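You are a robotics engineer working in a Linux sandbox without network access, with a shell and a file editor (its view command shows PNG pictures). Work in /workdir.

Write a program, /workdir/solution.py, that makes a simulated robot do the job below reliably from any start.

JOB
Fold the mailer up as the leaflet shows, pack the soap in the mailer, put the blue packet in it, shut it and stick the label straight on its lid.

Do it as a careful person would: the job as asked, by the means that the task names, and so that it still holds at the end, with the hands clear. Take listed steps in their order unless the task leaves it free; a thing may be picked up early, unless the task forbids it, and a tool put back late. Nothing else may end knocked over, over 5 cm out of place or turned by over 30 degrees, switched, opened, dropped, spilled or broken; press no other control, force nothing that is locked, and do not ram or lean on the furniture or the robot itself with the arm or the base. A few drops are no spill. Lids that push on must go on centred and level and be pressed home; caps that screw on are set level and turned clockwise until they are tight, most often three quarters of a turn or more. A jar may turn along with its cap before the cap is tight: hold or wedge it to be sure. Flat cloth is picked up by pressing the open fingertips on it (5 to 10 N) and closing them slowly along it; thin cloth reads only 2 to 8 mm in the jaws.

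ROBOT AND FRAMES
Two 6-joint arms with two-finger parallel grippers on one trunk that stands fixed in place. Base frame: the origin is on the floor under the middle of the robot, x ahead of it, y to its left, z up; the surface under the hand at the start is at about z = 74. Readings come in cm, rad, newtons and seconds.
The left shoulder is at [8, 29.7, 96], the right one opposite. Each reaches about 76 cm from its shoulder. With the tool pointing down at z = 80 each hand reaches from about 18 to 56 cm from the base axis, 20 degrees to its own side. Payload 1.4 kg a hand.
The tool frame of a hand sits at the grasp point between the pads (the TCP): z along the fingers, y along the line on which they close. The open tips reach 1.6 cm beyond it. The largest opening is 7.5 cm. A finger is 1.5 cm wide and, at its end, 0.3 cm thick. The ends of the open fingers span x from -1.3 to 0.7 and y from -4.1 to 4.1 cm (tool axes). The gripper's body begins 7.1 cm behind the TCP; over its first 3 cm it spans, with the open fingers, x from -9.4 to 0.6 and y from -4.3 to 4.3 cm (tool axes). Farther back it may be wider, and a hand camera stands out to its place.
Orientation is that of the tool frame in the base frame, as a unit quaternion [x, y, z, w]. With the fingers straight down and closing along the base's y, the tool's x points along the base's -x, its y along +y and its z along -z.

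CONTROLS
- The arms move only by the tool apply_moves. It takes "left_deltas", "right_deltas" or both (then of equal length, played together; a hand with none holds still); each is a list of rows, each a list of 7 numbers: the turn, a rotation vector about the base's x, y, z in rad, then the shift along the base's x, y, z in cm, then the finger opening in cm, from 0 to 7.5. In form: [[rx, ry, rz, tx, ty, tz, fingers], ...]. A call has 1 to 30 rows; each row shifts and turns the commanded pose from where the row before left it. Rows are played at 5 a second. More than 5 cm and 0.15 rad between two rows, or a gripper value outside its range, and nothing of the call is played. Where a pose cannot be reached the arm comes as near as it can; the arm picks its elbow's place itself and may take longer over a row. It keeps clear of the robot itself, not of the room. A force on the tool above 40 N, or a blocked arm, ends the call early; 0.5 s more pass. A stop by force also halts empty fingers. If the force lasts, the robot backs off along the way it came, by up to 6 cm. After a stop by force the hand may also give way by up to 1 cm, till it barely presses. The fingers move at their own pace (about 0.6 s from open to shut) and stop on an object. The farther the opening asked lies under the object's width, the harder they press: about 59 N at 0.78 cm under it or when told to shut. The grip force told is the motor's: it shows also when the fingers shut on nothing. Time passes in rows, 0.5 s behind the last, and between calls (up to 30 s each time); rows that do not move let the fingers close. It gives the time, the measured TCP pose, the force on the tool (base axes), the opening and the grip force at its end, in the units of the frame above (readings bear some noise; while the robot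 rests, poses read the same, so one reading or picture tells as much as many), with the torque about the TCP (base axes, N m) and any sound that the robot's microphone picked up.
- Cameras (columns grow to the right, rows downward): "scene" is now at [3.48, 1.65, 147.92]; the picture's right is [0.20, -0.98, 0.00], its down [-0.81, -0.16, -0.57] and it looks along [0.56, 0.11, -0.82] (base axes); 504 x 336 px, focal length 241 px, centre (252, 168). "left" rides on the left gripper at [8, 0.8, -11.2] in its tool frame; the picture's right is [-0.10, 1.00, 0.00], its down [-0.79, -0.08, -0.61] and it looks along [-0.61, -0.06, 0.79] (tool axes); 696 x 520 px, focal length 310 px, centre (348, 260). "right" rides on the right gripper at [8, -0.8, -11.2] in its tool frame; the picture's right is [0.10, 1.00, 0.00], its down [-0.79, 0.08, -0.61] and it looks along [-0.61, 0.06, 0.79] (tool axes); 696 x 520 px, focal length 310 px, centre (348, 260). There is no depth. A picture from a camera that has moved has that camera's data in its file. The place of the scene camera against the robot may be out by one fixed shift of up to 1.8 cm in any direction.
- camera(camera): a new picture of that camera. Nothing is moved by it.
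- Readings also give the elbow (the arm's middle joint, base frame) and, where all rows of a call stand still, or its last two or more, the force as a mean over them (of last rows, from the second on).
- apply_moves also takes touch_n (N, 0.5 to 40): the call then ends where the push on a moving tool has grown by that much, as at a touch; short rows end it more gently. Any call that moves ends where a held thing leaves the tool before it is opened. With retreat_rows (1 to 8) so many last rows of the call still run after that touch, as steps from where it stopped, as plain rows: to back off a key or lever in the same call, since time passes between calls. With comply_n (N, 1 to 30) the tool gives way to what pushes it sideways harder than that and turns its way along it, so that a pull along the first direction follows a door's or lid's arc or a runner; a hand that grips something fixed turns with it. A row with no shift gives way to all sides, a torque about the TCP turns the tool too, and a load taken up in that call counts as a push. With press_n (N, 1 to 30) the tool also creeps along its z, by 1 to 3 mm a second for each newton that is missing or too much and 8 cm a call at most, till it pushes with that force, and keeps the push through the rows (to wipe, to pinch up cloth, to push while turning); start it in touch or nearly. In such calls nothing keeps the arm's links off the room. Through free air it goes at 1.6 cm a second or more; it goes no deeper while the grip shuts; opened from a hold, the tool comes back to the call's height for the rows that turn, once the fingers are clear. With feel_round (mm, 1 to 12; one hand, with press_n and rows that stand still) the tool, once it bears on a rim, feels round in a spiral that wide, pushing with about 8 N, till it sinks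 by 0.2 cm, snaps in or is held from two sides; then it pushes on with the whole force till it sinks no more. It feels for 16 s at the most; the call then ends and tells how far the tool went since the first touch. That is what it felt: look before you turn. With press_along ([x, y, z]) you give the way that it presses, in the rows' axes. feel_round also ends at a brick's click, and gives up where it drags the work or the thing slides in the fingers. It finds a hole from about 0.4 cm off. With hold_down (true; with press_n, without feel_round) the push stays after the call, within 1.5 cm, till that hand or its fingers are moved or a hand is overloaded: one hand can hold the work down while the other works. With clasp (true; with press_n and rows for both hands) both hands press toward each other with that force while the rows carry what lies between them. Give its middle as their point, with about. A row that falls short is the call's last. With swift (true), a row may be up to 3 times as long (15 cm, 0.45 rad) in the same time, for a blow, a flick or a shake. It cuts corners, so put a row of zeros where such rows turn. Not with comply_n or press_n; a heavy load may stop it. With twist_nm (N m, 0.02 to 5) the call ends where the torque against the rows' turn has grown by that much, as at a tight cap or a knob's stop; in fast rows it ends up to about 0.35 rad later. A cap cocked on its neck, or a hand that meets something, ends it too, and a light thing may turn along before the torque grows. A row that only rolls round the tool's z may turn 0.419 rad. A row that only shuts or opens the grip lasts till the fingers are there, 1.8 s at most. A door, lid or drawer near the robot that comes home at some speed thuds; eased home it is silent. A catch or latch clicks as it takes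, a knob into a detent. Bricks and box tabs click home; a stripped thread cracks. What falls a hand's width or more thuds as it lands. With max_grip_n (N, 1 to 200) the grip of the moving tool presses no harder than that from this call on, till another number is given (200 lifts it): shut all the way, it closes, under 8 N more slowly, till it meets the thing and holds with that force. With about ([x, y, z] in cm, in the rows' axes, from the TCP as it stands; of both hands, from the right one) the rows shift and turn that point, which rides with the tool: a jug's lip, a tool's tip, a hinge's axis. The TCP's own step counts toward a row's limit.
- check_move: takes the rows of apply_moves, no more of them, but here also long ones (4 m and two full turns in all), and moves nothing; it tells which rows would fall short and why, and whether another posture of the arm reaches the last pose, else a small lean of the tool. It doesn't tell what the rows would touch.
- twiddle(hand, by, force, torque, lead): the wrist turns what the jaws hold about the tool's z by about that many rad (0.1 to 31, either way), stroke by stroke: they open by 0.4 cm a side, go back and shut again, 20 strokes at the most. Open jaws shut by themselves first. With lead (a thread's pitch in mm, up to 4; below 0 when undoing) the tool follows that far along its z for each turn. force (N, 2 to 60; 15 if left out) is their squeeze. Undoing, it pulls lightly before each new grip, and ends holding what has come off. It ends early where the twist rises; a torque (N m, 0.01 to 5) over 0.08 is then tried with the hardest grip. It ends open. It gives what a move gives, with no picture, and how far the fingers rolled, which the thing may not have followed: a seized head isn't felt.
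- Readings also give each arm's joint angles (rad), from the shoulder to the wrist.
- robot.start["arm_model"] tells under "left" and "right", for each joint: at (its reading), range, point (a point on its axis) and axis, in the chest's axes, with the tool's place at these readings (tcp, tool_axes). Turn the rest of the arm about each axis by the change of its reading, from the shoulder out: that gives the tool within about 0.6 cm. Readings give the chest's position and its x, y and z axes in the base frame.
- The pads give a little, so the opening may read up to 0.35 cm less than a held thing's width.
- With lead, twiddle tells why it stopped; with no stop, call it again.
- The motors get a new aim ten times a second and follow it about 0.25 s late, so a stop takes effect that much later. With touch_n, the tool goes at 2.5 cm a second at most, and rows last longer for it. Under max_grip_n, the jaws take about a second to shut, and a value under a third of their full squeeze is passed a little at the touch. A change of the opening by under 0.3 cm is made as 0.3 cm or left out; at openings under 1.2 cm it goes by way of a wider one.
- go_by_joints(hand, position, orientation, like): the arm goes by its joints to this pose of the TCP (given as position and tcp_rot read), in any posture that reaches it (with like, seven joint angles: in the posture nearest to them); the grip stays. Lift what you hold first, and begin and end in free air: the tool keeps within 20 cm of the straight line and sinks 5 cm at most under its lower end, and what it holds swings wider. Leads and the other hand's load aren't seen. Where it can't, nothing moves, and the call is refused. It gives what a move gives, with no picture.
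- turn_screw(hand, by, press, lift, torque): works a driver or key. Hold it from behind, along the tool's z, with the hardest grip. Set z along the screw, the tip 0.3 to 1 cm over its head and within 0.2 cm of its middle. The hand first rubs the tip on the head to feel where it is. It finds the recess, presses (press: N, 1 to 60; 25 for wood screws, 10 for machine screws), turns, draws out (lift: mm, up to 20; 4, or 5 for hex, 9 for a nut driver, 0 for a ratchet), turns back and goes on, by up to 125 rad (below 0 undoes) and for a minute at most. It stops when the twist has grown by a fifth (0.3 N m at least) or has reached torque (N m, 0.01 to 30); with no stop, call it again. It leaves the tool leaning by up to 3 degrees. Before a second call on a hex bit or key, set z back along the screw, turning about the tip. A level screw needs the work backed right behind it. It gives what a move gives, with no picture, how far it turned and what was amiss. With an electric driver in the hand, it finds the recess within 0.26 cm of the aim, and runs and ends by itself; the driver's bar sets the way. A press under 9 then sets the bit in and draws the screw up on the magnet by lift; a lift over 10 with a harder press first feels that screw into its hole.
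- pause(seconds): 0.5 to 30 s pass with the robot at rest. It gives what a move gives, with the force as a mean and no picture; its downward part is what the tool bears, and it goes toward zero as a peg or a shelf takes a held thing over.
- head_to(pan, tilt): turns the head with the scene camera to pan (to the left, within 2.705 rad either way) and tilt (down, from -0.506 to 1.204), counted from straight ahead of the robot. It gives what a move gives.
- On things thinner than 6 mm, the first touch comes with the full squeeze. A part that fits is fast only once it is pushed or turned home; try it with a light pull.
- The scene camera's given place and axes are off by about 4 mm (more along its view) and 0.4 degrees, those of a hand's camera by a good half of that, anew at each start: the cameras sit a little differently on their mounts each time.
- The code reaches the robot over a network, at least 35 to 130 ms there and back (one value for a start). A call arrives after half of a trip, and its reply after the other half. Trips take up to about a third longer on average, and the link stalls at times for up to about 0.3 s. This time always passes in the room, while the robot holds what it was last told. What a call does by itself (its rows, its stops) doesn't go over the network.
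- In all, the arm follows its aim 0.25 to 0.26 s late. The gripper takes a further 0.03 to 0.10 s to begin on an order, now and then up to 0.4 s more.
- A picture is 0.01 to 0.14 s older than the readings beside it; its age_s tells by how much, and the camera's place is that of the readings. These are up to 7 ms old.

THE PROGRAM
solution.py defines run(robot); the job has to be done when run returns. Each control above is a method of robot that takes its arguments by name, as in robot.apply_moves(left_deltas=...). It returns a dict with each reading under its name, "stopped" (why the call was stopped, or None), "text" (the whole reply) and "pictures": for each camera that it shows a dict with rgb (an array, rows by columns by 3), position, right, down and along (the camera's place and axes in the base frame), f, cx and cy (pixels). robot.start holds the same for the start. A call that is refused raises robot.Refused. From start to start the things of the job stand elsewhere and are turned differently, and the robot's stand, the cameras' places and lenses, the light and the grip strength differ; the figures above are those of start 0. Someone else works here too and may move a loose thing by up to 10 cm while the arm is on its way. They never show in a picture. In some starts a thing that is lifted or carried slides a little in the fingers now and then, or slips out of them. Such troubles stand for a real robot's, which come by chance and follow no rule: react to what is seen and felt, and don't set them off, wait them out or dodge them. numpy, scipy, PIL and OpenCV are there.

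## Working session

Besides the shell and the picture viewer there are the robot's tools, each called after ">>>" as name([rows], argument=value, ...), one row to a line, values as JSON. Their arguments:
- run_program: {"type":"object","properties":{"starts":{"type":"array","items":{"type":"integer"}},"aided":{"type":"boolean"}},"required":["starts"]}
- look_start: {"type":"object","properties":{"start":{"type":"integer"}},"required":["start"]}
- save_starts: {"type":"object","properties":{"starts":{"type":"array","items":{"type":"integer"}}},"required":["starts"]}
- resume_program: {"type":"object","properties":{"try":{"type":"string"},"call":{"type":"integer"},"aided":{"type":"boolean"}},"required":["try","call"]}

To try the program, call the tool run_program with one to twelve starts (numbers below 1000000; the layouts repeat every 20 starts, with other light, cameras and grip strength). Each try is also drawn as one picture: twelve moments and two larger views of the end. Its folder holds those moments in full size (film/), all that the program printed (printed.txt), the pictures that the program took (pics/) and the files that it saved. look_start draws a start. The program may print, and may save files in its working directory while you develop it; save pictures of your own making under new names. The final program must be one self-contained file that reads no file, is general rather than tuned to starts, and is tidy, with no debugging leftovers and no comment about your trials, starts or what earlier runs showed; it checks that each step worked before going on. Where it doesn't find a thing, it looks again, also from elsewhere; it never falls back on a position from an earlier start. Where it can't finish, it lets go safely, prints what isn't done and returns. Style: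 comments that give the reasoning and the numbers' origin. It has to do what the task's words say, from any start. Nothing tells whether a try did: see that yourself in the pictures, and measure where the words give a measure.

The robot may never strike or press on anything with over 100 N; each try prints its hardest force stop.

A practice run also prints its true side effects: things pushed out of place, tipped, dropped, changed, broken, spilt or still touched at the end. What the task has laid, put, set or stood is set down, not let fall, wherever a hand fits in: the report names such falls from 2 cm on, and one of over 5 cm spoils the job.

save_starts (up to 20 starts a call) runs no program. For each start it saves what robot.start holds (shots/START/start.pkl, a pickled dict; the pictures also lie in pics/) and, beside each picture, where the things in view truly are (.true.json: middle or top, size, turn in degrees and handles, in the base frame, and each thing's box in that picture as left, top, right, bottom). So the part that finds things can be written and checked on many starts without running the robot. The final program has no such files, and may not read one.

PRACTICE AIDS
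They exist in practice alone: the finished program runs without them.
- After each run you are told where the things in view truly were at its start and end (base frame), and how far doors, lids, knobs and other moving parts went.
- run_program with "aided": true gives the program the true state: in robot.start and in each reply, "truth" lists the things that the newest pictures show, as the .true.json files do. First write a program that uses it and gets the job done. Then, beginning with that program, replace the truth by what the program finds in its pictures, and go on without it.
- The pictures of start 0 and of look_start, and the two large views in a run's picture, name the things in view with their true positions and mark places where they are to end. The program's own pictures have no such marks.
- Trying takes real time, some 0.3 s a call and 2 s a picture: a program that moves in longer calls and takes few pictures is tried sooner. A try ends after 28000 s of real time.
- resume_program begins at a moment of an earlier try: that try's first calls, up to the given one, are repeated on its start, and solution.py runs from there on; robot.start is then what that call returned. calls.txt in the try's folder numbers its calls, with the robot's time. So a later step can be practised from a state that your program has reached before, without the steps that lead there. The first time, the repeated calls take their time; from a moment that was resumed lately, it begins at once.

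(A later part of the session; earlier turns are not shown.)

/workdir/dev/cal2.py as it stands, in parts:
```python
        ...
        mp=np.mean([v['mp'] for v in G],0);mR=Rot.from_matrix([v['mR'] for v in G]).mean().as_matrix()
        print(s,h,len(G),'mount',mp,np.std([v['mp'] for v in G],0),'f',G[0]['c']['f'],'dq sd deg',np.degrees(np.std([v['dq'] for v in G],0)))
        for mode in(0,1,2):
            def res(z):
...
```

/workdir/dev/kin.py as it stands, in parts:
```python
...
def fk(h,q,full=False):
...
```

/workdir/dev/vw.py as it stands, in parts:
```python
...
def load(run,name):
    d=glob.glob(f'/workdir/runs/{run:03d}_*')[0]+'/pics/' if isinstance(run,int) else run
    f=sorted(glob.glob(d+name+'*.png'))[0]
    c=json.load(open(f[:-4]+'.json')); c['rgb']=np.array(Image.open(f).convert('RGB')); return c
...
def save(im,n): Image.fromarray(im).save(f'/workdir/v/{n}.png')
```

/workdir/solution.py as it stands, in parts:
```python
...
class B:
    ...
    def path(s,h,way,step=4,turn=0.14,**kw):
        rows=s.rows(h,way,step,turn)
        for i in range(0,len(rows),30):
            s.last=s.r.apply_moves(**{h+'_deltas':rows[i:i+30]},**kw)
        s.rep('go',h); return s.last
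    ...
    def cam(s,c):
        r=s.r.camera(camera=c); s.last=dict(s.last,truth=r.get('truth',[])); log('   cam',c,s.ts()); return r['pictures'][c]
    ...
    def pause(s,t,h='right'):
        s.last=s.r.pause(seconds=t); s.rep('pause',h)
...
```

```bash
cd /workdir && python3 - <<'E'
s=open('dev/cal2.py').read()
i=s.index("        for mode in(0,1,2):")
s=s[:i].replace("        print(s,h,len(G),'mount'","        #")+'''
        for mode in(1,2,3):
            def res(z):
                o=[]
                for v in G:
                    q=v['q']+np.radians(z[:6])+np.radians(np.r_[0,z[15:19],0] if mode>1 else np.array([0,0,0,.5,.5,0]))*v['g']
                    if mode>2: q=q+np.radians(np.r_[0,z[19:23],0])*np.tanh(v['g']/0.05)
                    p,R=fk(h,q)
                    o+=[p+R@(mp+z[6:9])+z[12:15]-v['P'],np.degrees(Rot.from_matrix(R@Rot.from_rotvec(np.radians(z[9:12])).as_matrix()@mR@(v['R']).T).as_rotvec())*0.5]
                return np.r_[np.concatenate(o),z[6:9]*0.1,z[9:12]*0.1,z[:6]*0.01,z[15:]*0.05]
            r=least_squares(res,np.zeros(23));e=r.fun[:6*len(G)].reshape(-1,6)
            print(s,h[0],mode,'rms',np.sqrt((e**2).mean(0)),'off',r.x[:6],'cam',r.x[6:12],'base',r.x[12:15],'comp',r.x[15:19] if mode>1 else '',r.x[19:] if mode>2 else '')
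'''
open('dev/cal3.py','w').write(s)
E
python3 dev/cal3.py
```

```text
3 l 1 rms [0.06 0.05 0.07 0.04 0.04 0.06] off [-0.16 -0.1   0.23  0.91 -0.3   1.01] cam [-0.01 -0.21  0.52  0.02 -0.23  0.03] base [ 0.46  0.13 -0.07] comp  
3 l 2 rms [0.06 0.05 0.07 0.04 0.05 0.06] off [-0.16 -0.38  0.12  1.04 -0.3   1.01] cam [-0.   -0.21  0.51  0.02 -0.23  0.03] base [ 0.48  0.12 -0.16] comp [0.02 0.01 0.59 0.38] 
3 l 3 rms [0.05 0.05 0.07 0.04 0.03 0.06] off [-0.15 -0.26  0.19  0.94 -0.27  1.03] cam [-0.   -0.21  0.51  0.03 -0.22  0.04] base [ 0.48  0.13 -0.13] comp [ 0.01  0.    0.22 -0.12] [-0.01  0.01  0.19  0.1 ]
3 r 1 rms [0.05 0.06 0.07 0.06 0.05 0.07] off [ 1.14 -0.22  0.25 -2.57  4.31  2.9 ] cam [-0.37  0.01  0.19 -0.09 -0.08  0.03] base [-1.07  0.16  0.2 ] comp  
3 r 2 rms [0.05 0.06 0.07 0.04 0.04 0.07] off [ 1.13 -0.57  1.22 -2.39  4.32  2.88] cam [-0.37  0.    0.15 -0.12 -0.09  0.03] base [-1.03  0.22  0.07] comp [ 0.02 -0.19  0.39  0.35] 
3 r 3 rms [0.05 0.06 0.07 0.04 0.03 0.07] off [ 1.14 -0.49  1.46 -2.47  4.32  2.89] cam [-0.37 -0.01  0.15 -0.09 -0.09  0.04] base [-1.02  0.22  0.09] comp [ 0.02 -0.25  0.23 -0.02] [-0.02  0.06  0.12  0.06]
14 l 1 rms [0.06 0.05 0.08 0.04 0.04 0.08] off [-0.45  0.23  0.01  0.43  0.3   1.16] cam [ 0.21  0.11 -0.06  0.02 -0.17 -0.03] base [-0.07 -0.14  0.12] comp  
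14 l 2 rms [0.06 0.05 0.07 0.04 0.04 0.08] off [-0.46 -0.05 -0.6   0.5   0.3   1.16] cam [ 0.21  0.11 -0.08  0.03 -0.17 -0.03] base [-0.05 -0.16  0.06] comp [0.02 0.13 0.53 0.43] 
14 l 3 rms [0.06 0.05 0.07 0.03 0.03 0.08] off [-0.49 -0.01 -0.63  0.47  0.32  1.13] cam [ 0.22  0.11 -0.08  0.04 -0.15 -0.03] base [-0.06 -0.18  0.07] comp [ 0.02  0.15  0.27 -0.56] [-0.   -0.03  0.1   0.2 ]
14 r 1 rms [0.07 0.07 0.11 0.07 0.05 0.09] off [ 0.09 -0.05  0.27  2.53 -0.07  2.92] cam [-0.59 -0.03  0.67 -0.08 -0.15  0.04] base [ 1.22 -0.37 -0.22] comp  
14 r 2 rms [0.07 0.07 0.1  0.04 0.05 0.09] off [ 0.08 -0.39  2.42  2.74 -0.07  2.92] cam [-0.59 -0.04  0.62 -0.09 -0.15  0.05] base [ 1.27 -0.31 -0.37] comp [ 0.02 -0.42  0.34  0.35] 
14 r 3 rms [0.07 0.07 0.11 0.04 0.04 0.09] off [ 0.1  -0.33  2.6   2.6  -0.07  2.94] cam [-0.59 -0.05  0.61 -0.07 -0.14  0.05] base [ 1.28 -0.32 -0.36] comp [ 0.01 -0.48  0.21  0.61] [-0.01  0.1   0.19 -0.04]
16 l 1 rms [0.03 0.04 0.06 0.05 0.05 0.05] off [ 0.21  0.01  0.22 -0.62  0.98 -1.64] cam [-0.05  0.23 -0.14 -0.04 -0.09 -0.03] base [-0.18 -0.17  0.15] comp  
16 l 2 rms [0.03 0.04 0.05 0.04 0.06 0.05] off [ 0.21 -0.34 -0.2  -0.54  0.99 -1.64] cam [-0.05  0.24 -0.17 -0.03 -0.09 -0.04] base [-0.14 -0.2   0.09] comp [0.03 0.11 0.33 0.42] 
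16 l 3 rms [0.03 0.04 0.06 0.04 0.04 0.05] off [ 0.2  -0.28  0.07 -0.62  1.   -1.65] cam [-0.05  0.23 -0.18 -0.02 -0.1  -0.03] base [-0.14 -0.21  0.11] comp [0.02 0.06 0.09 0.01] [-0.01  0.    0.12  0.09]
16 r 1 rms [0.03 0.04 0.06 0.05 0.05 0.05] off [-1.1   0.19  0.32  1.78 -1.95  4.01] cam [0.08 0.01 0.22 0.06 0.17 0.04] base [ 0.89 -0.27  0.23] comp  
16 r 2 rms [0.03 0.04 0.05 0.04 0.04 0.05] off [-1.09 -0.13  1.06  1.93 -1.94  4.02] cam [0.08 0.   0.18 0.05 0.17 0.04] base [ 0.93 -0.22  0.13] comp [ 0.02 -0.15  0.52  0.75] 
16 r 3 rms [0.03 0.04 0.05 0.04 0.04 0.05] off [-1.1  -0.09  0.93  1.81 -1.95  4.01] cam [ 0.09 -0.    0.18  0.07  0.17  0.04] base [ 0.93 -0.22  0.13] comp [ 0.02 -0.13  0.38  0.64] [-0.    0.04  0.17  0.02]
```

```bash
cd /workdir
mkdir -p dev/lib && cat > dev/lib/a_geom.py <<'E'
import cv2
import numpy as np
from scipy.ndimage import map_coordinates
from scipy.optimize import least_squares
from scipy.spatial.transform import Rotation

TABLE = 74.0            # height of the table top; the calibration absorbs what it is off by
UP = np.array([0.0, 0.0, 1.0])


class Failed(Exception):
    """A step of the job could not be done."""


# --------------------------------------------------------------------------- geometry
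# Poses are 4 x 4 matrices, lengths are in cm and angles in degrees (joints: rad).

def shift(x=0.0, y=0.0, z=0.0):
    T = np.eye(4)
    T[:3, 3] = x, y, z
    return T


def turn(axis, degrees):
    """A turn about coordinate axis 0, 1 or 2."""
    c, s = np.cos(np.radians(degrees)), np.sin(np.radians(degrees))
    i, j = (axis + 1) % 3, (axis + 2) % 3
    T = np.eye(4)
    T[i, i], T[i, j], T[j, i], T[j, j] = c, -s, s, c
    return T


def rx(degrees):
    return turn(0, degrees)


def ry(degrees):
    return turn(1, degrees)


def rz(degrees):
    return turn(2, degrees)


def pose(rotation, position):
    T = shift(*position)
    T[:3, :3] = rotation
    return T


def twist(v):
    """The pose given by a shift and a rotation vector in degrees."""
    return pose(cv2.Rodrigues(np.radians(np.asarray(v[3:6], float)))[0], v[:3])


def inv(T):
    return pose(T[:3, :3].T, -T[:3, :3].T @ T[:3, 3])


def at(T, points):
    return np.asarray(points, float) @ T[:3, :3].T + T[:3, 3]


def step_between(A, B):
    """Shift and rotation vector (rad) from pose A to pose B, in the outer axes."""
    return B[:3, 3] - A[:3, 3], Rotation.from_matrix(B[:3, :3] @ A[:3, :3].T).as_rotvec()


def blend(A, B, t):
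    d, w = step_between(A, B)
    return pose(cv2.Rodrigues(w * t)[0] @ A[:3, :3], A[:3, 3] + d * t)


def on_table(x, y, yaw):
    return shift(x, y, TABLE) @ rz(yaw)


def wrap(degrees, period=360):
    return (degrees + period / 2) % period - period / 2


def unit(v):
    v = np.asarray(v, float)
    return v / np.maximum(np.linalg.norm(v, axis=-1, keepdims=True), 1e-9)


DOWN = ry(180)          # fingers down, hand camera toward the robot
TIP = 1.6               # the fingertips' reach beyond the TCP


# --------------------------------------------------------------------------- the arms

class Arm:
    """Kinematics of one arm, and the difference between its readings and the truth.

    The link lengths and joint ranges are those of robot.start["arm_model"].
    """

    UPPER, FORE, FORE_BEND, WRIST = 26.4, 25.224, 0.2402, 7.4
    HAND = np.array([4.4, 0.0, 16.63])
    LOW = np.array([-2.583, -1.536, 0.36, -1.536, 0.035, -2.059])    # elbow: short of straight
    HIGH = np.array([3.019, 2.059, 3.054, 1.536, 3.107, 2.059])
    # Likely size of each error: six joint zeros (degrees), the foot's place (cm), and the
    # camera's shift (cm) and turn (degrees) on its mount.
    SPREAD = np.array([1.2, 0.4, 0.5, 3, 3, 3, 1.0, 1.0, 0.4, 0.3, 0.3, 0.5, 0.2, 0.2, 0.2])
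    SAG = np.radians(0.4)   # the wrist gives about this much under a level hand's weight

    def __init__(self, name, start):
        self.name = name
        self.side = 1 if name == "left" else -1
        self.foot = np.array([6.0, 30.0 * self.side, 96.0])
        self.error = np.zeros(15)
        self.take_reading(start)
        self.command = self.reading.copy()      # the commanded pose, as the robot counts it
        self.gap_command = min(self.gap, 7.5)
        self.mount = inv(self.reading) @ camera_pose(start["pictures"][name])

    def take_reading(self, reply):
        rotation = Rotation.from_quat(reply[self.name + "_tcp_rot"]).as_matrix()
        self.reading = pose(rotation, reply[self.name + "_position"])
        self.force = np.array(reply[self.name + "_ft_force"], float)
        self.gap = float(reply[self.name + "_finger_gap"])

    def frames(self, q):
        """Poses of the shoulder, elbow, the two wrist joints and the TCP."""
        d = np.degrees(q)
        bend = np.degrees(self.FORE_BEND)
        shoulder = shift(*self.foot) @ rz(-self.side * d[0]) @ shift(x=2.0)
        elbow = shoulder @ ry(d[1]) @ shift(z=self.UPPER)
        wrist = elbow @ ry(d[2] - bend) @ shift(z=self.FORE)
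        knuckle = wrist @ ry(d[3] + bend) @ shift(z=self.WRIST)
        tcp = knuckle @ rx(self.side * (90 - d[4])) @ rz(-self.side * d[5]) @ shift(*self.HAND)
        return shoulder, elbow, wrist, knuckle, tcp

    def joints(self, T):
        """Inverse kinematics, elbow up. Beyond reach, the elbow angle falls out of range."""
        R = T[:3, :3]
        knuckle = T[:3, 3] - R @ self.HAND - self.foot
        yaw = np.arctan2(knuckle[1], knuckle[0])
        out = np.array([np.cos(yaw), np.sin(yaw), 0.0])
        pitch = (np.arctan2(R[:, 2] @ out, R[2, 2]) + 0.5) % (2 * np.pi) - 0.5
        swing = np.arcsin(np.clip(R[1, 2] * out[0] - R[0, 2] * out[1], -1, 1))
        axis = np.cos(pitch) * out - np.sin(pitch) * UP
        roll = np.arctan2(R[:, 1] @ axis, R[:, 0] @ axis)
        r = knuckle @ out - 2.0 - self.WRIST * np.sin(pitch)
        h = knuckle[2] - self.WRIST * np.cos(pitch)
        c = (r * r + h * h - self.UPPER ** 2 - self.FORE ** 2) / (2 * self.UPPER * self.FORE)
        bend = np.arccos(np.clip(c, -1, 1)) - max(c - 1, 0)
        lift = np.arctan2(r, h) - np.arctan2(self.FORE * np.sin(bend),
                                             self.UPPER + self.FORE * np.cos(bend))
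        elbow = bend + self.FORE_BEND
        return np.array([-self.side * yaw, lift, elbow, pitch - lift - elbow,
                         np.pi / 2 + self.side * swing, self.side * roll])

    def joint_errors(self, q, error):
        pitch = q[1] + q[2] + q[3]
        sag = [0, 0, 0, np.sin(pitch), -0.5 * np.cos(pitch) * np.cos(q[4]), 0]
        return np.radians(error[:6]) + self.SAG * np.array(sag)

    def to_true(self, reading, error=None):
        error = self.error if error is None else error
        q = self.joints(reading)
        return shift(*error[6:9]) @ self.frames(q + self.joint_errors(q, error))[-1]

    def motor_joints(self, T):
        """The joint readings at which the tool truly has pose T."""
        q = self.joints(shift(*-self.error[6:9]) @ T)
        return q - self.joint_errors(q, self.error)

    def to_reading(self, T):
        return self.frames(self.motor_joints(T))[-1]

    def camera_at(self, reading, error=None):
        error = self.error if error is None else error
        return self.to_true(reading, error) @ self.mount @ twist(error[9:])

    def slack(self, T):
        """How far (rad) the tightest joint is from its end with the tool at T."""
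        q = self.motor_joints(T)
        return min((q - self.LOW).min(), (self.HIGH - q).min())

    @property
    def here(self):
        return self.to_true(self.reading)

    @property
    def aim(self):
        return self.to_true(self.command)


def camera_pose(picture):
    return pose(np.array([picture["right"], picture["down"], picture["along"]]).T,
                picture["position"])


E
cat > dev/lib/b_mailer.py <<'E'
# --------------------------------------------------------------------------- the mailer
# Mailer frame: origin on the table under the middle of the floor panel, x along its length,
# y toward the lid. The outlines were measured on a top view of the flat blank.

CARD = 0.3
WALL_Y, LID_Y, TUCK_Y, TUCK_END = 5.15, 10.45, 20.42, 25.05
EAR_X, SIDE_X, RIM_X, INNER_X, INNER_END, WING_X = 8.98, 9.33, 14.62, 15.31, 20.36, 8.18


def _panels():
    """name -> (parent, hinge frame whose x is the crease, outline on the flat blank)."""
    def both(half):
        return half + [(-x, y) for x, y in half[::-1]]

    def hinge(x, y, yaw):
        return shift(x, y, CARD / 2) @ rz(yaw)

    panels = {
        "floor": (None, None, both([(SIDE_X, -WALL_Y), (SIDE_X, WALL_Y)])),
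        "front": ("floor", hinge(0, -WALL_Y, 180),
                  both([(0.5, -9.45), (1.05, -10.4), (EAR_X, -10.4), (EAR_X, -WALL_Y)])),
        "back": ("floor", hinge(0, WALL_Y, 0), both([(EAR_X, WALL_Y), (EAR_X, LID_Y)])),
        "lid": ("back", hinge(0, LID_Y, 0), both([(WING_X, LID_Y), (WING_X, TUCK_Y)])),
        "tuck": ("lid", hinge(0, TUCK_Y, 0),
                 both([(7.75, TUCK_Y), (7.7, 23.47), (7.05, 24.46), (6.09, TUCK_END)])),
    }
    ear = [(EAR_X, 5.42), (13.4, 5.42), (13.7, 5.75), (13.7, 8.63), (11.2, 10.08), (EAR_X, 10.23)]
    wing = [(WING_X, 10.65), (9.56, 11.04), (11.06, 12.44), (12.57, 14.82), (12.57, 18.19),
            (WING_X, 19.74)]
    for s, tag in ((1, "+"), (-1, "-")):
        for name, parent, x, outline in (
                ("front ear", "front", EAR_X, [(x, -y) for x, y in ear[::-1]]),
                ("back ear", "back", EAR_X, ear),
                ("wing", "lid", WING_X, wing),
                ("side", "floor", SIDE_X, [(SIDE_X, -5.3), (RIM_X, -5.3), (RIM_X, 5.3), (SIDE_X, 5.3)]),
                ("rim", "side" + tag, RIM_X,
                 [(RIM_X, -4.9), (INNER_X, -4.87), (INNER_X, 4.87), (RIM_X, 4.9)]),
                ("inner", "rim" + tag, INNER_X,
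                 [(INNER_X, -4.87), (INNER_END, -4.59), (INNER_END, 4.59), (INNER_X, 4.87)])):
            panels[name + tag] = (parent, hinge(s * x, 0, -90 * s),
                                  [(s * u, v) for u, v in outline][::s])
    return {name: (parent, frame, np.array(outline))
            for name, (parent, frame, outline) in panels.items()}


PANELS = _panels()


class Mailer:
    """Where the mailer lies and how far each crease is folded."""

    def __init__(self, x, y, yaw):
        self.state = dict.fromkeys(PANELS, 0.0)
        self.state.update(x=x, y=y, yaw=yaw)

    def __getitem__(self, key):
        return self.state[key]

    def changed(self, changes):
        other = Mailer(0, 0, 0)
        other.state = {**self.state, **changes}
        return other

    @property
    def frame(self):
        return on_table(self["x"], self["y"], self["yaw"])

    def placements(self):
        """For each panel, the pose that takes flat-blank coordinates to the room."""
        placed = {}
        for name, (parent, hinge, _) in PANELS.items():
            if parent is None:
                placed[name] = self.frame
            elif self[name]:
                placed[name] = placed[parent] @ hinge @ rx(self[name]) @ inv(hinge)
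            else:
                placed[name] = placed[parent]
        return placed

    def crease(self, name):
        """Frame of a panel's crease: x along it, y along the panel while it is unfolded."""
        parent, hinge, _ = PANELS[name]
        return self.placements()[parent] @ hinge


E
cat > dev/lib/c_vision.py <<'E'
# --------------------------------------------------------------------------- seeing

class View:
    """A picture together with the pose of the camera that took it."""

    def __init__(self, picture, camera):
        self.rgb = np.asarray(picture["rgb"], np.float32)
        self.camera = camera
        self.f = picture["f"]
        self.centre = np.array([picture["cx"], picture["cy"]]) - 0.5
        self.soft = cv2.GaussianBlur(self.rgb, (0, 0), 0.8)
        # Card is redder than it is green, the table top the other way round, and greys are
        # neither. Dividing by the brightness takes shadows out.
        red, green = self.soft[..., 0], self.soft[..., 1]
        self.hue = (red - green) / (red + green + 20)
        self.warmth = red - self.soft[..., 2]

    def pixels(self, points, camera=None):
        p = at(inv(self.camera if camera is None else camera), points)
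        return p[..., :2] / np.maximum(p[..., 2:], 0.1) * self.f + self.centre

    def on_level(self, pixels, z):
        """Where the rays through these pixels meet the level plane at height z."""
        flat = (np.asarray(pixels, float) - self.centre) / self.f
        rays = np.concatenate([flat, np.ones_like(flat[..., :1])], -1) @ self.camera[:3, :3].T
        return self.camera[:3, 3] + rays * (z - self.camera[2, 3]) / np.minimum(rays[..., 2:], -1e-3)

    def sample(self, image, pixels):
        return map_coordinates(image, [pixels[..., 1], pixels[..., 0]], order=1, cval=np.nan)

    def top_view(self, image, z):
        """An image laid onto the level plane z, over the map of the table."""
        uv = self.pixels(np.dstack([MAP_XY, np.full(MAP_XY.shape[:2], z)])).astype(np.float32)
        return cv2.remap(image, uv[..., 0], uv[..., 1], cv2.INTER_LINEAR)


CARD_HUE, TABLE_HUE = 0.06, -0.04       # card reads about 0.12, the table about -0.15
MAP_STEP, MAP_ORIGIN = 0.4, np.array([-10.0, -70.0])
MAP_XY = np.dstack(np.meshgrid(np.arange(250), np.arange(350))) * MAP_STEP + MAP_ORIGIN


def find_blank(view):
    """Match the flat blank's shape to the card-coloured part of a top view."""
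    hue = view.top_view(view.hue, TABLE + CARD)
    votes = ((hue > CARD_HUE) & (hue < 0.25)).astype(np.float32) - (hue < TABLE_HUE)
    half = int(29 / MAP_STEP)
    votes = cv2.copyMakeBorder(votes, half, half, half, half, cv2.BORDER_CONSTANT, value=0)
    best = (0.0, None)
    for yaw in range(-180, 180, 3):
        shape = np.zeros((2 * half + 1,) * 2, np.float32)
        for _, _, outline in PANELS.values():
            corners = outline @ rz(yaw)[:2, :2].T / MAP_STEP + half
            cv2.fillPoly(shape, [np.round(corners).astype(np.int32)], 1.0)
        # Only a band along the outline counts: card within it, table without.
        band = np.ones((11, 11))
        pattern = 2 * shape - cv2.erode(shape, band) - cv2.dilate(shape, band)
        _, score, _, place = cv2.minMaxLoc(cv2.matchTemplate(votes, pattern, cv2.TM_CCORR))
        score /= np.abs(pattern).sum()
        if score > best[0]:
            best = (score, Mailer(*(MAP_ORIGIN + MAP_STEP * np.array(place)), yaw))
    return best[1] if best[0] > 0.45 else None


def _edge_samples():
    """For each panel, points 6 mm apart along its outline and their outward normals."""
    samples = {}
    for name, (_, _, outline) in PANELS.items():
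        points, normals = [], []
        for a, b in zip(outline, np.roll(outline, -1, 0)):
            count = int(np.linalg.norm(b - a) / 0.6)
            if count > 1:
                points += [a + (b - a) * (k + 0.5) / count for k in range(count)]
                normals += [unit([b[1] - a[1], a[0] - b[0], 0])] * count
        samples[name] = np.c_[points, np.zeros(len(points))], np.array(normals)
    return samples


EDGE_SAMPLES = _edge_samples()


class Outline:
    """The mailer's outline against the table in one view, paired with edges in the picture."""

    def __init__(self, view, mailer, reach):
        self.view = view
        placed = mailer.placements()
        cover = np.zeros(view.hue.shape, np.uint8)
        names, points, inner, outer, along = [], [], [], [], []
        for index, (name, T) in enumerate(placed.items()):
            # The cut edges are dark, so what shows is the outline of the face toward the camera.
            face = CARD if at(inv(T), view.camera[:3, 3])[2] > 0 else 0.0
            outline = PANELS[name][2]
            corners = view.pixels(at(T, np.c_[outline, np.full(len(outline), face)]))
            cv2.fillPoly(cover, [np.round(corners.clip(-9e3, 9e3)).astype(np.int32)], 1)
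            p, n = EDGE_SAMPLES[name]
            p = p + [0, 0, face]
            names += [index] * len(p)
            points.append(p)
            inner.append(at(T, p))
            outer.append(at(T, p + 0.02 * n))
            along.append(at(T, p + 0.02 * np.cross(UP, n)))
        uv = view.pixels(np.vstack(inner))
        normal = unit(view.pixels(np.vstack(along)) - uv)[:, ::-1] * [1, -1]
        normal *= np.sign(((view.pixels(np.vstack(outer)) - uv) * normal).sum(1))[:, None]
        free = view.sample(cover.astype(np.float32), uv + 3 * normal) == 0
        uv, normal = uv[free], normal[free]

        # Along each normal, take the steepest fall in warmth that has card within and table without.
        offsets = np.arange(-reach - 7, reach + 7.1, 0.5)
        line = uv[:, None] + offsets[:, None] * normal[:, None]
        warmth, hue = view.sample(view.warmth, line), view.sample(view.hue, line)
        fall = np.nan_to_num(np.roll(warmth, 1, 1) - np.roll(warmth, -1, 1))
        fits = (np.roll(hue, 6, 1) > CARD_HUE) & (
            np.fmin(np.roll(hue, -7, 1), np.roll(hue, -14, 1)) < TABLE_HUE)
        score = fall * fits * (np.abs(offsets) <= reach)
        rows, k = np.arange(len(uv)), score.argmax(1)
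        a, b, c = fall[rows, k - 1], fall[rows, k], fall[rows, k + 1]
        fine = np.clip(0.25 * (a - c) / np.minimum(a - 2 * b + c, -1e-6), -0.5, 0.5)
        found = score[rows, k] > 3
        self.panel = np.array(names)[free][found]
        self.points = np.vstack(points)[free][found]
        self.normal = normal[found]
        self.seen = (uv + normal * (offsets[k] + fine)[:, None])[found]

    def misses(self, mailer, camera=None):
        """Pixels between each outline point and the edge that it was paired with."""
        T = np.array(list(mailer.placements().values()))[self.panel]
        points = np.einsum("nij,nj->ni", T[:, :3, :3], self.points) + T[:, :3, 3]
        return ((self.view.pixels(points, camera) - self.seen) * self.normal).sum(1)


def soften(misses, scale):
    """Residuals whose squares grow only slowly beyond scale, so wrong pairs do little harm."""
    return np.sign(misses) * np.sqrt(np.log1p((misses / scale) ** 2))


def locate_camera(view, mailer, reaches):
    """Move view.camera until the known mailer fits the picture.

    Returns how well each direction of the pose is pinned down (a weight matrix), or None.
    """
    for reach in reaches:
        outline, start, scale = Outline(view, mailer, reach), view.camera, max(0.5, reach / 6)
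        fit = least_squares(lambda v: np.r_[soften(outline.misses(mailer, start @ twist(v)), scale),
                                            v * [0.5, 0.5, 0.5, 0.2, 0.2, 0.2]],
                            np.zeros(6), max_nfev=12)
        view.camera = start @ twist(fit.x)
    good = np.abs(outline.misses(mailer)) < 0.7
    if good.sum() < 70 or good.mean() < 0.75:
        return None
    # The arm repeats its pose to about 0.4 mm and 0.08 degrees, however sharp the picture is.
    spread = np.linalg.inv(fit.jac.T @ fit.jac) + np.diag([0.04] * 3 + [0.08] * 3) ** 2
    return np.linalg.cholesky(np.linalg.inv(spread)).T


def fit_mailer(views, mailer, spreads, reaches=(16, 8, 4, 3)):
    """Adjust the parts of the mailer's state named in spreads (their likely errors) to the views.

    Returns the new state and, for each panel, how many of its outline points agree with it.
    """
    keys = list(spreads)
    scales = np.array([spreads[k] for k in keys])
    start = np.array([mailer[k] for k in keys])
    v = np.zeros(len(keys))

    def state(v):
        return mailer.changed(dict(zip(keys, start + v * scales)))

    for reach in reaches:
        outlines, scale = [Outline(view, state(v), reach) for view in views], max(1.0, reach / 4)
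        v = least_squares(lambda v: np.concatenate(
            [soften(o.misses(state(v)), scale) for o in outlines] + [0.7 * v]), v, max_nfev=10).x
    agreeing = np.concatenate([o.panel[np.abs(o.misses(state(v))) < 2] for o in outlines])
    return state(v), dict(zip(PANELS, np.bincount(agreeing, minlength=len(PANELS))))


E
cat > dev/lib/d_rig.py <<'E'
# --------------------------------------------------------------------------- moving

class Rig:
    """The robot, moved and read in true (calibrated) coordinates."""

    def __init__(self, robot):
        self.robot = robot
        self.left, self.right = Arm("left", robot.start), Arm("right", robot.start)
        self.arms = self.left, self.right
        self.reply = robot.start
        self.scene_fix = np.eye(4)

    def note(self, reply):
        self.reply = reply
        for arm in self.arms:
            arm.take_reading(reply)
        return reply

    def rows(self, ways, speed):
        """Rows that take each arm through its (pose, gap) waypoints, in step with the other.

        speed is in cm a second; a hand turns 3 degrees in the time that it goes 1 cm.
        """
        rows = {arm: [] for arm in ways}
        ends = {arm: [] for arm in ways}
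        last = {arm: (arm.command, arm.gap_command) for arm in ways}
        for k in range(max(map(len, ways.values()))):
            legs, count = {}, 1
            for arm, way in ways.items():
                T, gap = way[k] if k < len(way) else (None, None)
                A, B = last[arm][0], last[arm][0] if T is None else arm.to_reading(T)
                last[arm] = B, last[arm][1] if gap is None else float(gap)
                legs[arm] = A, B
                d, w = map(np.linalg.norm, step_between(A, B))
                count = max(count, int(np.ceil(max(d / min(speed / 5, 4.8),
                                                   w / min(np.radians(3 * speed / 5), 0.14)))))
            for arm, (A, B) in legs.items():
                d, w = step_between(A, B)
                rows[arm] += [[*map(float, w / count), *map(float, d / count), last[arm][1]]] * count
                ends[arm] += [blend(A, B, (i + 1) / count) for i in range(count)]
        return rows, ends

    def follow(self, ways, speed=10.0, **options):
        """Play the waypoints. Returns why the robot stopped early, or None."""
        rows, ends = self.rows(ways, speed)
        for k in range(0, len(next(iter(rows.values()))), 30):
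            part = {arm.name + "_deltas": rows[arm][k:k + 30] for arm in ways}
            stopped = self.note(self.robot.apply_moves(**part, **options))["stopped"]
            for arm in ways:
                arm.command = arm.reading.copy() if stopped else ends[arm][k:k + 30][-1]
                arm.gap_command = rows[arm][k:k + 30][-1][6]
            if stopped:
                return stopped
        return None

    def go(self, arm, T=None, gap=None, speed=10.0, **options):
        return self.follow({arm: [(T, gap)]}, speed, **options)

    def settle(self, arm, T, within=0.08):
        """In free air: take out what friction and sag leave between the aim and the tool."""
        for _ in range(3):
            if np.linalg.norm(at(arm.here, [0, 0, TIP]) - at(T, [0, 0, TIP])) < within:
                break
            arm.command = blend(arm.command, arm.reading, 0.7)
            self.go(arm, T)

    def swing(self, arm, T, gap=None):
        """Waypoints to T along which the joints turn evenly, and so stay within their ranges."""
        a, b = arm.joints(arm.command), arm.motor_joints(T)
        count = int(np.abs(b - a).max() / 0.1) + 1
        return [(arm.to_true(arm.frames(a + (b - a) * (k + 1) / count)[-1]), gap)
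                for k in range(count)]

    def wait(self, seconds=0.5):
        self.note(self.robot.pause(seconds=seconds))

    def look(self, arm):
        picture = self.robot.camera(camera=arm.name)["pictures"][arm.name]
        reading = camera_pose(picture) @ inv(arm.mount)
        view = View(picture, arm.camera_at(reading))
        view.reading = reading
        return view

    def overview(self):
        picture = self.robot.camera(camera="scene")["pictures"]["scene"]
        return View(picture, camera_pose(picture) @ self.scene_fix)

    def rest_pose(self, arm):
        """High and to the side: clear of the table's things and of the scene camera's view."""
        return shift(22, 52 * arm.side, 96) @ rz(50 * arm.side) @ DOWN


# --------------------------------------------------------------------------- calibration

def calibration_poses(arm, target, count):
    """Tool poses whose camera looks at the target, with wrist postures as unlike as can be."""
    rng = np.random.default_rng(0)
    options = []
    for _ in range(1500):
        R = rz(rng.uniform(-180, 180)) @ rx(rng.uniform(-35, 35)) @ ry(rng.uniform(-35, 25)) @ DOWN
        sight = R[:3, :3] @ unit([-0.4, 0, 0.92])       # the middle of what the fingers leave free
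        T = shift(*(target - rng.uniform(22, 32) * sight - at(R, arm.mount[:3, 3]))) @ R
        hand = at(T, [[0, 0, 0], [10, 0, -12], [-9, 0, -8], [-4, 0, -20]])
        # Over the label feeder, and short of the leaflet that stands behind the blank.
        if T[2, 3] > TABLE + 11 and hand[:, 0].max() < 54 and hand[:, 0].min() > 20 \
                and sight[2] < -0.65 and arm.slack(T) > 0.2:
            options.append(T)
    if len(options) < count:
        raise Failed("the mailer lies out of the hands' reach")
    postures = np.array([arm.joints(T) * [1.5, 1, 1, 1.5, 1.5, 0.7] for T in options])
    chosen = [int(np.argmax([T[2, 3] - 10 * T[2, 2] for T in options]))]
    while len(chosen) < count:
        chosen.append(int(np.linalg.norm(postures[:, None] - postures[chosen], axis=2).min(1).argmax()))
    return [options[k] for k in sorted(chosen, key=lambda k: postures[k, 5])]


def fit_errors(arms, shots, mailer):
    """Fit the arms' errors and the blank's place to camera poses measured against the blank.

    Each shot is (arm, tool reading, camera pose in the blank's frame, weights). Returns the
    blank and how badly each shot fits.
    """
    def unpack(v):
        errors = {arm: v[3 + 15 * k:18 + 15 * k] * Arm.SPREAD for k, arm in enumerate(arms)}
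        return errors, Mailer(mailer["x"] + 3 * v[0], mailer["y"] + 3 * v[1], mailer["yaw"] + 3 * v[2])

    def misses(v):
        errors, blank = unpack(v)
        rows = []
        for arm, reading, camera, weights in shots:
            d, w = step_between(np.eye(4), inv(blank.frame @ camera) @ arm.camera_at(reading, errors[arm]))
            rows.append(weights @ np.r_[d, np.degrees(w)])
        return np.array(rows)

    v = np.concatenate([np.zeros(3)] + [arm.error / Arm.SPREAD for arm in arms])
    v = least_squares(lambda v: np.r_[misses(v).ravel(), v], v, max_nfev=5).x
    errors, blank = unpack(v)
    for arm in arms:
        arm.error = errors[arm]
    return blank, np.sqrt((misses(v) ** 2).mean(1))


def calibrate(rig):
    """Find the flat blank and use it as a target to learn where hands and cameras truly are."""
    rig.follow({arm: rig.swing(arm, rig.rest_pose(arm), 0) for arm in rig.arms}, 22)
    rig.note(rig.robot.head_to(pan=0.1, tilt=1.05))
    scene = rig.overview()
    told = scene.camera
    blank = find_blank(scene)
    if blank is None:
        raise Failed("no flat mailer in sight")
    blank, _ = fit_mailer([scene], blank, dict(x=2, y=2, yaw=5), (4, 3))
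    shots = []
    for arm in rig.arms:
        for T in calibration_poses(arm, at(blank.frame, [0, 4, 0]), 7):
            rig.follow({arm: rig.swing(arm, T) + [(None, None)] * 2}, 22)
            view = rig.look(arm)
            weights = locate_camera(view, blank, (40, 25, 12, 5, 3))
            if weights is not None:
                shots.append((arm, view.reading, inv(blank.frame) @ view.camera, weights))
                if sum(shot[0] is arm for shot in shots) == 1:
                    blank, _ = fit_errors(rig.arms, shots, blank)
        rig.follow({arm: rig.swing(arm, rig.rest_pose(arm))}, 22)
    blank, misses = fit_errors(rig.arms, shots, blank)
    log("cal", misses, blank["x"], blank["y"], blank["yaw"], "\n", rig.left.error, "\n", rig.right.error)
    locate_camera(scene, blank, (8, 4, 3))
    rig.scene_fix = inv(told) @ scene.camera
    return blank


E
cat > dev/dbg.py <<'E'
import pickle, os, time
np.set_printoptions(precision=2,suppress=True,linewidth=220)
def log(*a):
    with open('log.txt','a') as f: print(*[round(float(x),2) if isinstance(x,(float,np.floating)) else x for x in a],file=f)
TN={'front wall':'front','back wall':'back','lid':'lid','tuck flap':'tuck'}
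for _s,_t in(('right','+'),('left','-')):
    for _a,_b in(('front ear','front ear'),('back ear','back ear'),('lid wing','wing'),('outer wall','side'),('wall top','rim'),('inner wall','inner')): TN[_s+' '+_a]=_b+_t
def truth(reply):
    o={}
    for t in reply.get('truth',[]):
        if t['name']=='mailer': o.update(x=t['centre'][0],y=t['centre'][1],yaw=t['yaw'],tilt=t['tilt'],z=round(t['centre'][2]-74.15,2))
        elif t['name'][7:] in TN: o[TN[t['name'][7:]]]=t['now']
    return o
def ab(k): return k.replace('front ear','fe').replace('back ear','be')
def fmt(st): return ' '.join(f'{ab(k)}={v:.1f}' if k in('x','y','z') else f'{ab(k)}={v:.0f}' for k,v in sorted(st.items(),key=lambda kv:(kv[0] not in('x','y','yaw'),kv[0])) if abs(v)>0.55 or k in('x','y'))
def rep(rig,tag,*arms):
    L=rig.reply
    ex=[l[:70] for l in L['text'].split('\n') if not l.startswith(('left','right','time','chest','head'))]
    s=''
    for a in arms:
        d,w=step_between(a.command,a.reading)
        s+=f" {a.name[0]}:e{np.round(d,2).tolist()} {np.degrees(np.linalg.norm(w)):.1f} F{np.round(a.force).astype(int).tolist()} g{a.gap}".replace(', ',',')
    log(f"{L.get('time')} {tag}{s} | {fmt(truth(L))}",*ex)
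class Spy:
    """counts calls and keeps every picture with its truth"""
    def __init__(s,robot,n=0): s._r=robot; s.start=robot.start; s.Refused=robot.Refused; s.n=n; s.cam=None
    def __getattr__(s,k):
        f=getattr(s._r,k)
        def g(**kw):
            s.n+=1; r=f(**kw)
            if k=='camera': s.cam=r
            return r
        return g
def keep(rig,tag,**extra):
    pickle.dump(dict(n=rig.robot.n,fix=rig.scene_fix,reply={k:v for k,v in rig.reply.items() if k!='pictures'},arms={a.name:dict(a.__dict__) for a in rig.arms},**extra),open(f'keep_{tag}.pkl','wb')); log('KEEP',tag,'call',rig.robot.n)
def restore(robot,path):
    d=pickle.load(open('/workdir/runs/'+path,'rb'))
    rig=Rig.__new__(Rig); rig.robot=Spy(robot,d['n']); rig.scene_fix=d['fix']; rig.reply=d['reply']
    rig.left,rig.right=Arm.__new__(Arm),Arm.__new__(Arm); rig.arms=rig.left,rig.right
    rig.left.__dict__.update(d['arms']['left']); rig.right.__dict__.update(d['arms']['right'])
    return rig,d
def snap(rig,arm,tag):
    v=rig.look(arm) if arm else rig.overview()
    pickle.dump(dict(rgb=v.rgb.astype(np.uint8),camera=v.camera,f=v.f,cx=v.centre[0]+.5,cy=v.centre[1]+.5,truth=rig.robot.cam.get('truth')),open(f'view_{rig.robot.n:03d}_{tag}.pkl','wb'))
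    log('   pic',rig.robot.n,tag,fmt(truth(rig.robot.cam))); return v
E
cat > dev/mk.sh <<'E'
#!/bin/bash
cd /workdir; cat dev/lib/*.py dev/dbg.py $1 > solution.py; python3 -c "import ast;ast.parse(open('solution.py').read())"
E
chmod +x dev/mk.sh
cat > dev/e1.py <<'E'
def run(robot):
    t0=time.process_time()
    rig=Rig(Spy(robot)); m=calibrate(rig); log('cpu',time.process_time()-t0); snap(rig,None,'s'); rig.wait(); keep(rig,'cal',m=m.state)
    for arm,R,p in((rig.right,DOWN,(14,-13)),(rig.right,rx(30)@rz(180)@DOWN,(6,-13)),(rig.left,DOWN,(-6,-13)),(rig.left,rz(90)@DOWN,(-16,-10))):
        if arm is rig.right and R is DOWN: R=rz(90)@DOWN
        P=lambda z:m.frame@shift(*p,z)@R@shift(z=-TIP)
        rig.follow({arm:rig.swing(arm,P(5))},22); rig.go(arm,P(0.5)); rig.settle(arm,P(0.5))
        for z in(0.3,0.2,0.1,0,-0.1,-0.2,-0.3,-0.4,-0.2,0,0.1,0.2):
            rig.follow({arm:[(P(z),0),(None,None),(None,None)]}); log(arm.name,z,at(inv(m.frame)@arm.here,[0,0,TIP]),arm.force)
        rig.go(arm,P(5))
        if p[0]==6: rig.follow({arm:rig.swing(arm,rig.rest_pose(arm))},22)
E
dev/mk.sh dev/e1.py; cat > /tmp/t.py <<'E'
import sys;sys.path.insert(0,'/workdir')
from solution import *
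import json
for s in range(20):
    d=pickle.load(open(f'/workdir/shots/{s}/start.pkl','rb'));p=d['pictures']['scene'];v=View(p,camera_pose(p))
    t=[x for x in json.load(open(f'/workdir/shots/{s}/pics/000_scene.true.json'))['things'] if x['name']=='mailer'][0]
    m=find_blank(v)
    if m: m,c=fit_mailer([v],m,dict(x=2,y=2,yaw=5),(4,3))
    pts=at(on_table(*t['centre'][:2],t['yaw']),[[x,y,0] for x in range(-6,7) for y in range(-8,20)])
    print(s,m and np.array([m['x']-t['centre'][0],m['y']-t['centre'][1],wrap(m['yaw']-t['yaw'])]),np.percentile(v.sample(v.hue,v.pixels(pts)),[50,90]),np.percentile(v.hue,5).round(2),[len(calibration_poses(Arm(h,d),at(on_table(*t['centre'][:2],t['yaw']),[0,4,0]),7)) for h in('left','right')])
E
cd /tmp && time python3 t.py
```

```text
0 [-1.13  0.6  -0.45] [0.07 0.07] -0.16 [7, 7]
1 [ 0.77 -0.06  0.45] [0.09 0.09] -0.13 [7, 7]
2 [ 1.49 -0.63 -0.43] [0.11 0.12] -0.11 [7, 7]
3 [-0.52 -1.11 -0.14] [0.07 0.07] -0.15 [7, 7]
4 [-1.91  0.46 -0.33] [0.1 0.1] -0.12 [7, 7]
5 [ 1.24 -0.58 -0.07] [0.11 0.11] -0.11 [7, 7]
6 [-0.89  0.78  0.4 ] [0.08 0.09] -0.14 [7, 7]
7 [ 0.73 -1.73  0.21] [0.1  0.11] -0.12 [7, 7]
8 [ 0.31 -1.21 -0.48] [0.11 0.11] -0.12 [7, 7]
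9 [ 0.65  1.25 -0.2 ] [0.12 0.13] -0.1 [7, 7]
10 [ 1.68 -0.08  0.13] [0.13 0.13] -0.1 [7, 7]
11 [-1.49  1.55 -0.5 ] [0.12 0.12] -0.11 [7, 7]
12 [-0.43 -0.69 -0.33] [0.11 0.12] -0.11 [7, 7]
13 [-0.08  1.22  0.12] [0.09 0.1 ] -0.13 [7, 7]
14 [-0.94  0.77 -0.2 ] [0.09 0.09] -0.14 [7, 7]
15 [-1.85 -0.37  0.54] [0.11 0.11] -0.11 [7, 7]
16 [-0.02  1.46  0.43] [0.08 0.08] -0.15 [7, 7]
17 [-0.28  1.39 -0.08] [0.11 0.12] -0.11 [7, 7]
18 [ 2.22  0.25 -0.46] [0.09 0.09] -0.14 [7, 7]
19 [-1.08 -0.34 -0.53] [0.11 0.11] -0.11 [7, 7]
real	0m10.064s
user	0m9.491s
sys	0m0.305s
```

```bash
cd /workdir && sed -i 's/^CARD_HUE, TABLE_HUE = .*/CARD_HUE, TABLE_HUE = 0.035, -0.05      # card reads about 0.10, the table about -0.12/' dev/lib/c_vision.py && dev/mk.sh dev/e1.py
```

```text
(no output)
```

>>> run_program(starts=[3], aided=true)

```text
start 3: the program ran to its end; ended at 182 s after 105 calls; force stops 0; side effects: none; picture: runs/011_start3/film.png
truly, at the start (base frame, cm): mailer middle [37.1, 0.1, 74.1], turned -84.0 degrees; soap middle [57.1, 25.3, 74.9], turned -99.0 degrees; mailer inside top [37.5, 0.1, 74.3], turned -84.0 degrees; blue packet middle [35.8, 36.7, 74.8], turned -66.0 degrees; label middle [54.3, -26.1, 81.5], turned -86.0 degrees; mailer right front ear middle [30.6, -11.9, 74.1], turned to -0.0 degrees (shut 90.0, open 0.0); mailer right outer wall middle [38.3, -11.8, 74.1], turned to -0.0 degrees (shut 90.0, open 0.0); mailer front wall middle [29.3, -0.7, 74.1], turned to 0.0 degrees (shut 90.0, open 0.0); mailer right wall top middle [38.7, -14.8, 74.1], turned to -0.0 degrees (shut 90.0, open 0.0); mailer right inner wall middle [39.0, -17.7, 74.1], turned to 0.0 degrees (shut 90.0, open 0.0); mailer right back ear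 middle [45.9, -10.2, 74.1], turned to 0.0 degrees (shut 90.0, open 0.0); mailer left inner wall middle [35.2, 17.9, 74.1], turned to -0.0 degrees (shut 90.0, open 0.0); mailer back wall middle [44.8, 0.9, 74.1], turned to -0.0 degrees (shut 90.0, open 0.0); mailer left wall top middle [35.5, 15.0, 74.1], turned to -0.0 degrees (shut 90.0, open 0.0); mailer left outer wall middle [35.8, 12.0, 74.1], turned to -0.0 degrees (shut 90.0, open 0.0); mailer left front ear middle [28.3, 10.4, 74.1], turned to -0.0 degrees (shut 90.0, open 0.0)
truly, at the end (base frame, cm): mailer middle [37.1, 0.1, 74.1], turned -84.0 degrees; soap middle [57.1, 25.3, 74.9], turned -99.0 degrees; mailer inside top [37.5, 0.1, 74.3], turned -84.0 degrees; blue packet middle [35.8, 36.7, 74.8], turned -66.0 degrees; label middle [54.3, -26.1, 81.5], turned -86.0 degrees; mailer left front ear middle [28.3, 10.4, 74.1], turned to -0.0 degrees (shut 90.0, open 0.0); mailer left wall top middle [35.5, 15.0, 74.1], turned to -0.0 degrees (shut 90.0, open 0.0); mailer left inner wall middle [35.2, 17.9, 74.1], turned to -0.0 degrees (shut 90.0, open 0.0); mailer left outer wall middle [35.8, 12.0, 74.1], turned to -0.0 degrees (shut 90.0, open 0.0); mailer front wall middle [29.3, -0.7, 74.1], turned to 0.0 degrees (shut 90.0, open 0.0); mailer left back ear middle [43.5, 12.1, 74.1], turned to 0.0 degrees (shut 90.0, open 0.0); mailer back wall middle [44.8, 0.9, 74.1], turned to -0.0 degrees (shut 90.0, open 0.0); mailer left lid wing middle [51.4, 11.8, 74.1], turned to 0.0 degrees (shut 90.0, open 0.0); mailer right front ear middle [30.6, -11.9, 74.1], turned to -0.0 degrees (shut 90.0, open 0.0); mailer right outer wall middle [38.3, -11.8, 74.1], turned to -0.0 degrees (shut 90.0, open 0.0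); mailer lid middle [52.4, 1.8, 74.1], turned to -0.0 degrees (shut 90.0, open 0.0)
truly, parts that move: mailer right front ear turns from 90 (shut) to 0 (open) degrees: -0 at the start, -0 to -0 on the way, -0 at the end; mailer right outer wall turns from 90 (shut) to 0 (open) degrees: -0 at the start, -0 to -0 on the way, -0 at the end; mailer front wall turns from 90 (shut) to 0 (open) degrees: 0 at the start, 0 to 0 on the way, 0 at the end; mailer right wall top turns from 90 (shut) to 0 (open) degrees: -0 at the start, -0 to -0 on the way, -0 at the end; mailer right inner wall turns from 90 (shut) to 0 (open) degrees: 0 at the start, 0 to 0 on the way, 0 at the end; mailer right back ear turns from 90 (shut) to 0 (open) degrees: 0 at the start, 0 to 0 on the way, 0 at the end; mailer left inner wall turns from 90 (shut) to 0 (open) degrees: -0 at the start, -0 to -0 on the way, -0 at the end; mailer back wall turns from 90 (shut) to 0 (open) degrees: -0 at the start, -0 to -0 on the way, -0 at the end
```

```bash
cd /workdir; cat $(ls -d runs/* | tail -1)/log.txt
```

```text
cal [1.35 1.15 1.32 1.17 1.33 0.99 1.56 0.89 1.21 2.13 1.32 0.7  1.18 0.69] 37.55 -0.12 -83.96 
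 [-0.23  0.16  0.15  0.8  -0.27  0.98  0.74 -0.04  0.11 -0.21 -0.32  0.58 -0.19 -0.03 -0.01] 
 [ 0.95 -0.01  0.43 -2.94  4.13  2.71 -0.71  0.04  0.48 -0.03  0.1   0.42 -0.06  0.01  0.03]
cpu 2.51
   pic 36 s x=37.1 y=0.1 yaw=-84
KEEP cal call 37
right 0.3 [ 14.05 -12.98   0.28] [-0.5 -0.5  0.4]
right 0.2 [ 14.04 -12.95   0.14] [-1.7 -1.1  1.7]
right 0.1 [ 14.03 -12.97   0.14] [0.2 1.4 4.1]
right 0 [ 14.03 -12.98   0.12] [1.5 0.7 6.1]
right -0.1 [ 14.03 -13.     0.1 ] [ 1.3 -0.5 11.5]
right -0.2 [ 14.01 -13.01   0.1 ] [ 2.   0.5 11. ]
right -0.3 [ 14.01 -13.02   0.08] [ 1.4 -0.8 15. ]
right -0.4 [ 14.01 -13.05   0.05] [ 2.1  0.1 18.4]
right -0.2 [ 14.01 -13.03   0.07] [ 1.1 -0.1 15.8]
right 0 [ 13.98 -13.     0.11] [0.2 0.2 8.3]
right 0.1 [ 13.96 -13.01   0.12] [1.  0.8 3.8]
right 0.2 [ 13.96 -12.99   0.15] [-1.  -0.2 -1. ]
right 0.3 [  6.17 -12.5    1.13] [ 2.9 -0.4  5.3]
right 0.2 [  6.17 -12.5    1.13] [2.2 0.6 6.5]
right 0.1 [  6.17 -12.5    1.13] [ 3.8 -1.4  6.5]
right 0 [  6.17 -12.5    1.13] [ 3.2 -0.6  5.9]
right -0.1 [  6.17 -12.5    1.13] [ 3.3 -1.2  6.8]
right -0.2 [  6.17 -12.5    1.13] [ 4.1 -1.3  6.6]
right -0.3 [  6.17 -12.5    1.13] [ 3.  -1.5  7.2]
right -0.4 [  6.17 -12.49   1.12] [ 3.8 -0.8  6.2]
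right -0.2 [  6.15 -12.47   1.16] [ 4.6  0.8 -0.3]
right 0 [  6.22 -12.53   1.22] [ 3.5  0.5 -0.6]
right 0.1 [  6.42 -12.65   1.32] [ 0.2 -0.7 -1.2]
right 0.2 [  6.47 -12.68   1.35] [ 1.4  1.7 -0.7]
left 0.3 [ -5.92 -13.01   0.35] [-1.2  0.3  0.2]
left 0.2 [ -6.01 -13.04   0.25] [0.1 0.1 0. ]
left 0.1 [ -6.02 -13.03   0.23] [-1.   1.1  1.9]
left 0 [ -6.02 -13.02   0.2 ] [-0.9 -0.4  5.3]
left -0.1 [ -6.03 -13.01   0.16] [-1.3 -0.2  8.6]
left -0.2 [ -6.02 -13.04   0.14] [-0.4 -0.3 10.2]
left -0.3 [ -6.05 -13.02   0.12] [-1.6 -1.3 13.6]
left -0.4 [ -6.05 -13.02   0.12] [-0.8 -0.5 13.2]
left -0.2 [ -6.05 -13.01   0.13] [-0.5 -0.5 11.8]
left 0 [ -6.02 -13.03   0.18] [ 0.7 -1.3  7.8]
left 0.1 [ -6.   -13.04   0.21] [ 0.5 -1.3  5.2]
left 0.2 [ -6.   -13.05   0.22] [ 0.2 -1.4  1. ]
left 0.3 [-15.99 -10.05   0.24] [0.6 0.5 1.2]
left 0.2 [-15.94 -10.08   0.09] [0.3 0.4 1.2]
left 0.1 [-15.94 -10.08   0.07] [0.6 0.  3.6]
left 0 [-15.98 -10.05   0.04] [-0.5  0.7  6.4]
left -0.1 [-15.93 -10.11   0.02] [ 0.3  0.9 11.3]
left -0.2 [-15.93 -10.11   0.02] [ 0.2  0.6 11.4]
left -0.3 [-15.93 -10.11   0.02] [ 1.2  1.1 12. ]
left -0.4 [-15.93 -10.11   0.02] [ 0.9  1.5 11.7]
left -0.2 [-15.92 -10.09   0.06] [1.1 1.  5.7]
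left 0 [-15.94 -10.08   0.08] [ 0.6 -0.2  3. ]
left 0.1 [-15.88 -10.09   0.19] [ 0.   0.  -0.8]
left 0.2 [-15.89 -10.09   0.29] [ 0.4 -0.3 -0.6]
```

```bash
cd /workdir && cat > dev/vv.py <<'E'
import sys;sys.path.insert(0,'/workdir')
from solution import *
import glob
from PIL import Image
def lv(run,n,start=''):
    f=sorted(glob.glob(f'/workdir/runs/{run:03d}_*{start}/view_{n:03d}*' if isinstance(n,int) else f'/workdir/runs/{run:03d}_*{start}/view_*{n}.pkl'))[0]
    return lf(f)
def lf(f):
    d=pickle.load(open(f,'rb')); v=View(d,d['camera']); v.truth=truth(dict(truth=d['truth'] or [])); v.things={t['name']:t for t in d['truth'] or []}; v.file=f; return v
def sv(im,n='a'): Image.fromarray(np.clip(im,0,255).astype(np.uint8)).save(f'/workdir/v/{n}.png')
E
cat > /tmp/a.py <<'E'
import sys;sys.path.insert(0,'/workdir/dev')
from vv import *
v=lv(11,36);im=cv2.resize(255*(v.rgb/255)**0.7,None,fx=2,fy=2,interpolation=cv2.INTER_CUBIC)
for x in(0,10,15,20):
    for y in range(-50,51,10):
        u=v.pixels([x,y,89.5])*2+.5; cv2.circle(im,tuple(u.astype(int)),2,(255,0,0),-1)
import json
p=json.load(open('/workdir/runs/004_start1/pics/019_left.json'));p['rgb']=np.array(Image.open('/workdir/runs/004_start1/pics/019_left.png').convert('RGB'))
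w=View(p,camera_pose(p));i2=255*(w.rgb/255)**0.7
for x in(10,15,20):
    for z in(80,85,90):
        cv2.circle(i2,tuple(w.pixels([x,-45,z]).astype(int)),2,(255,0,0),-1)
sv(np.hstack([im,np.pad(i2[::-1,::-1][:,300:],((0,152),(0,0),(0,0)))]))
E
cd /tmp; python3 a.py
```

```text
(no output)
```

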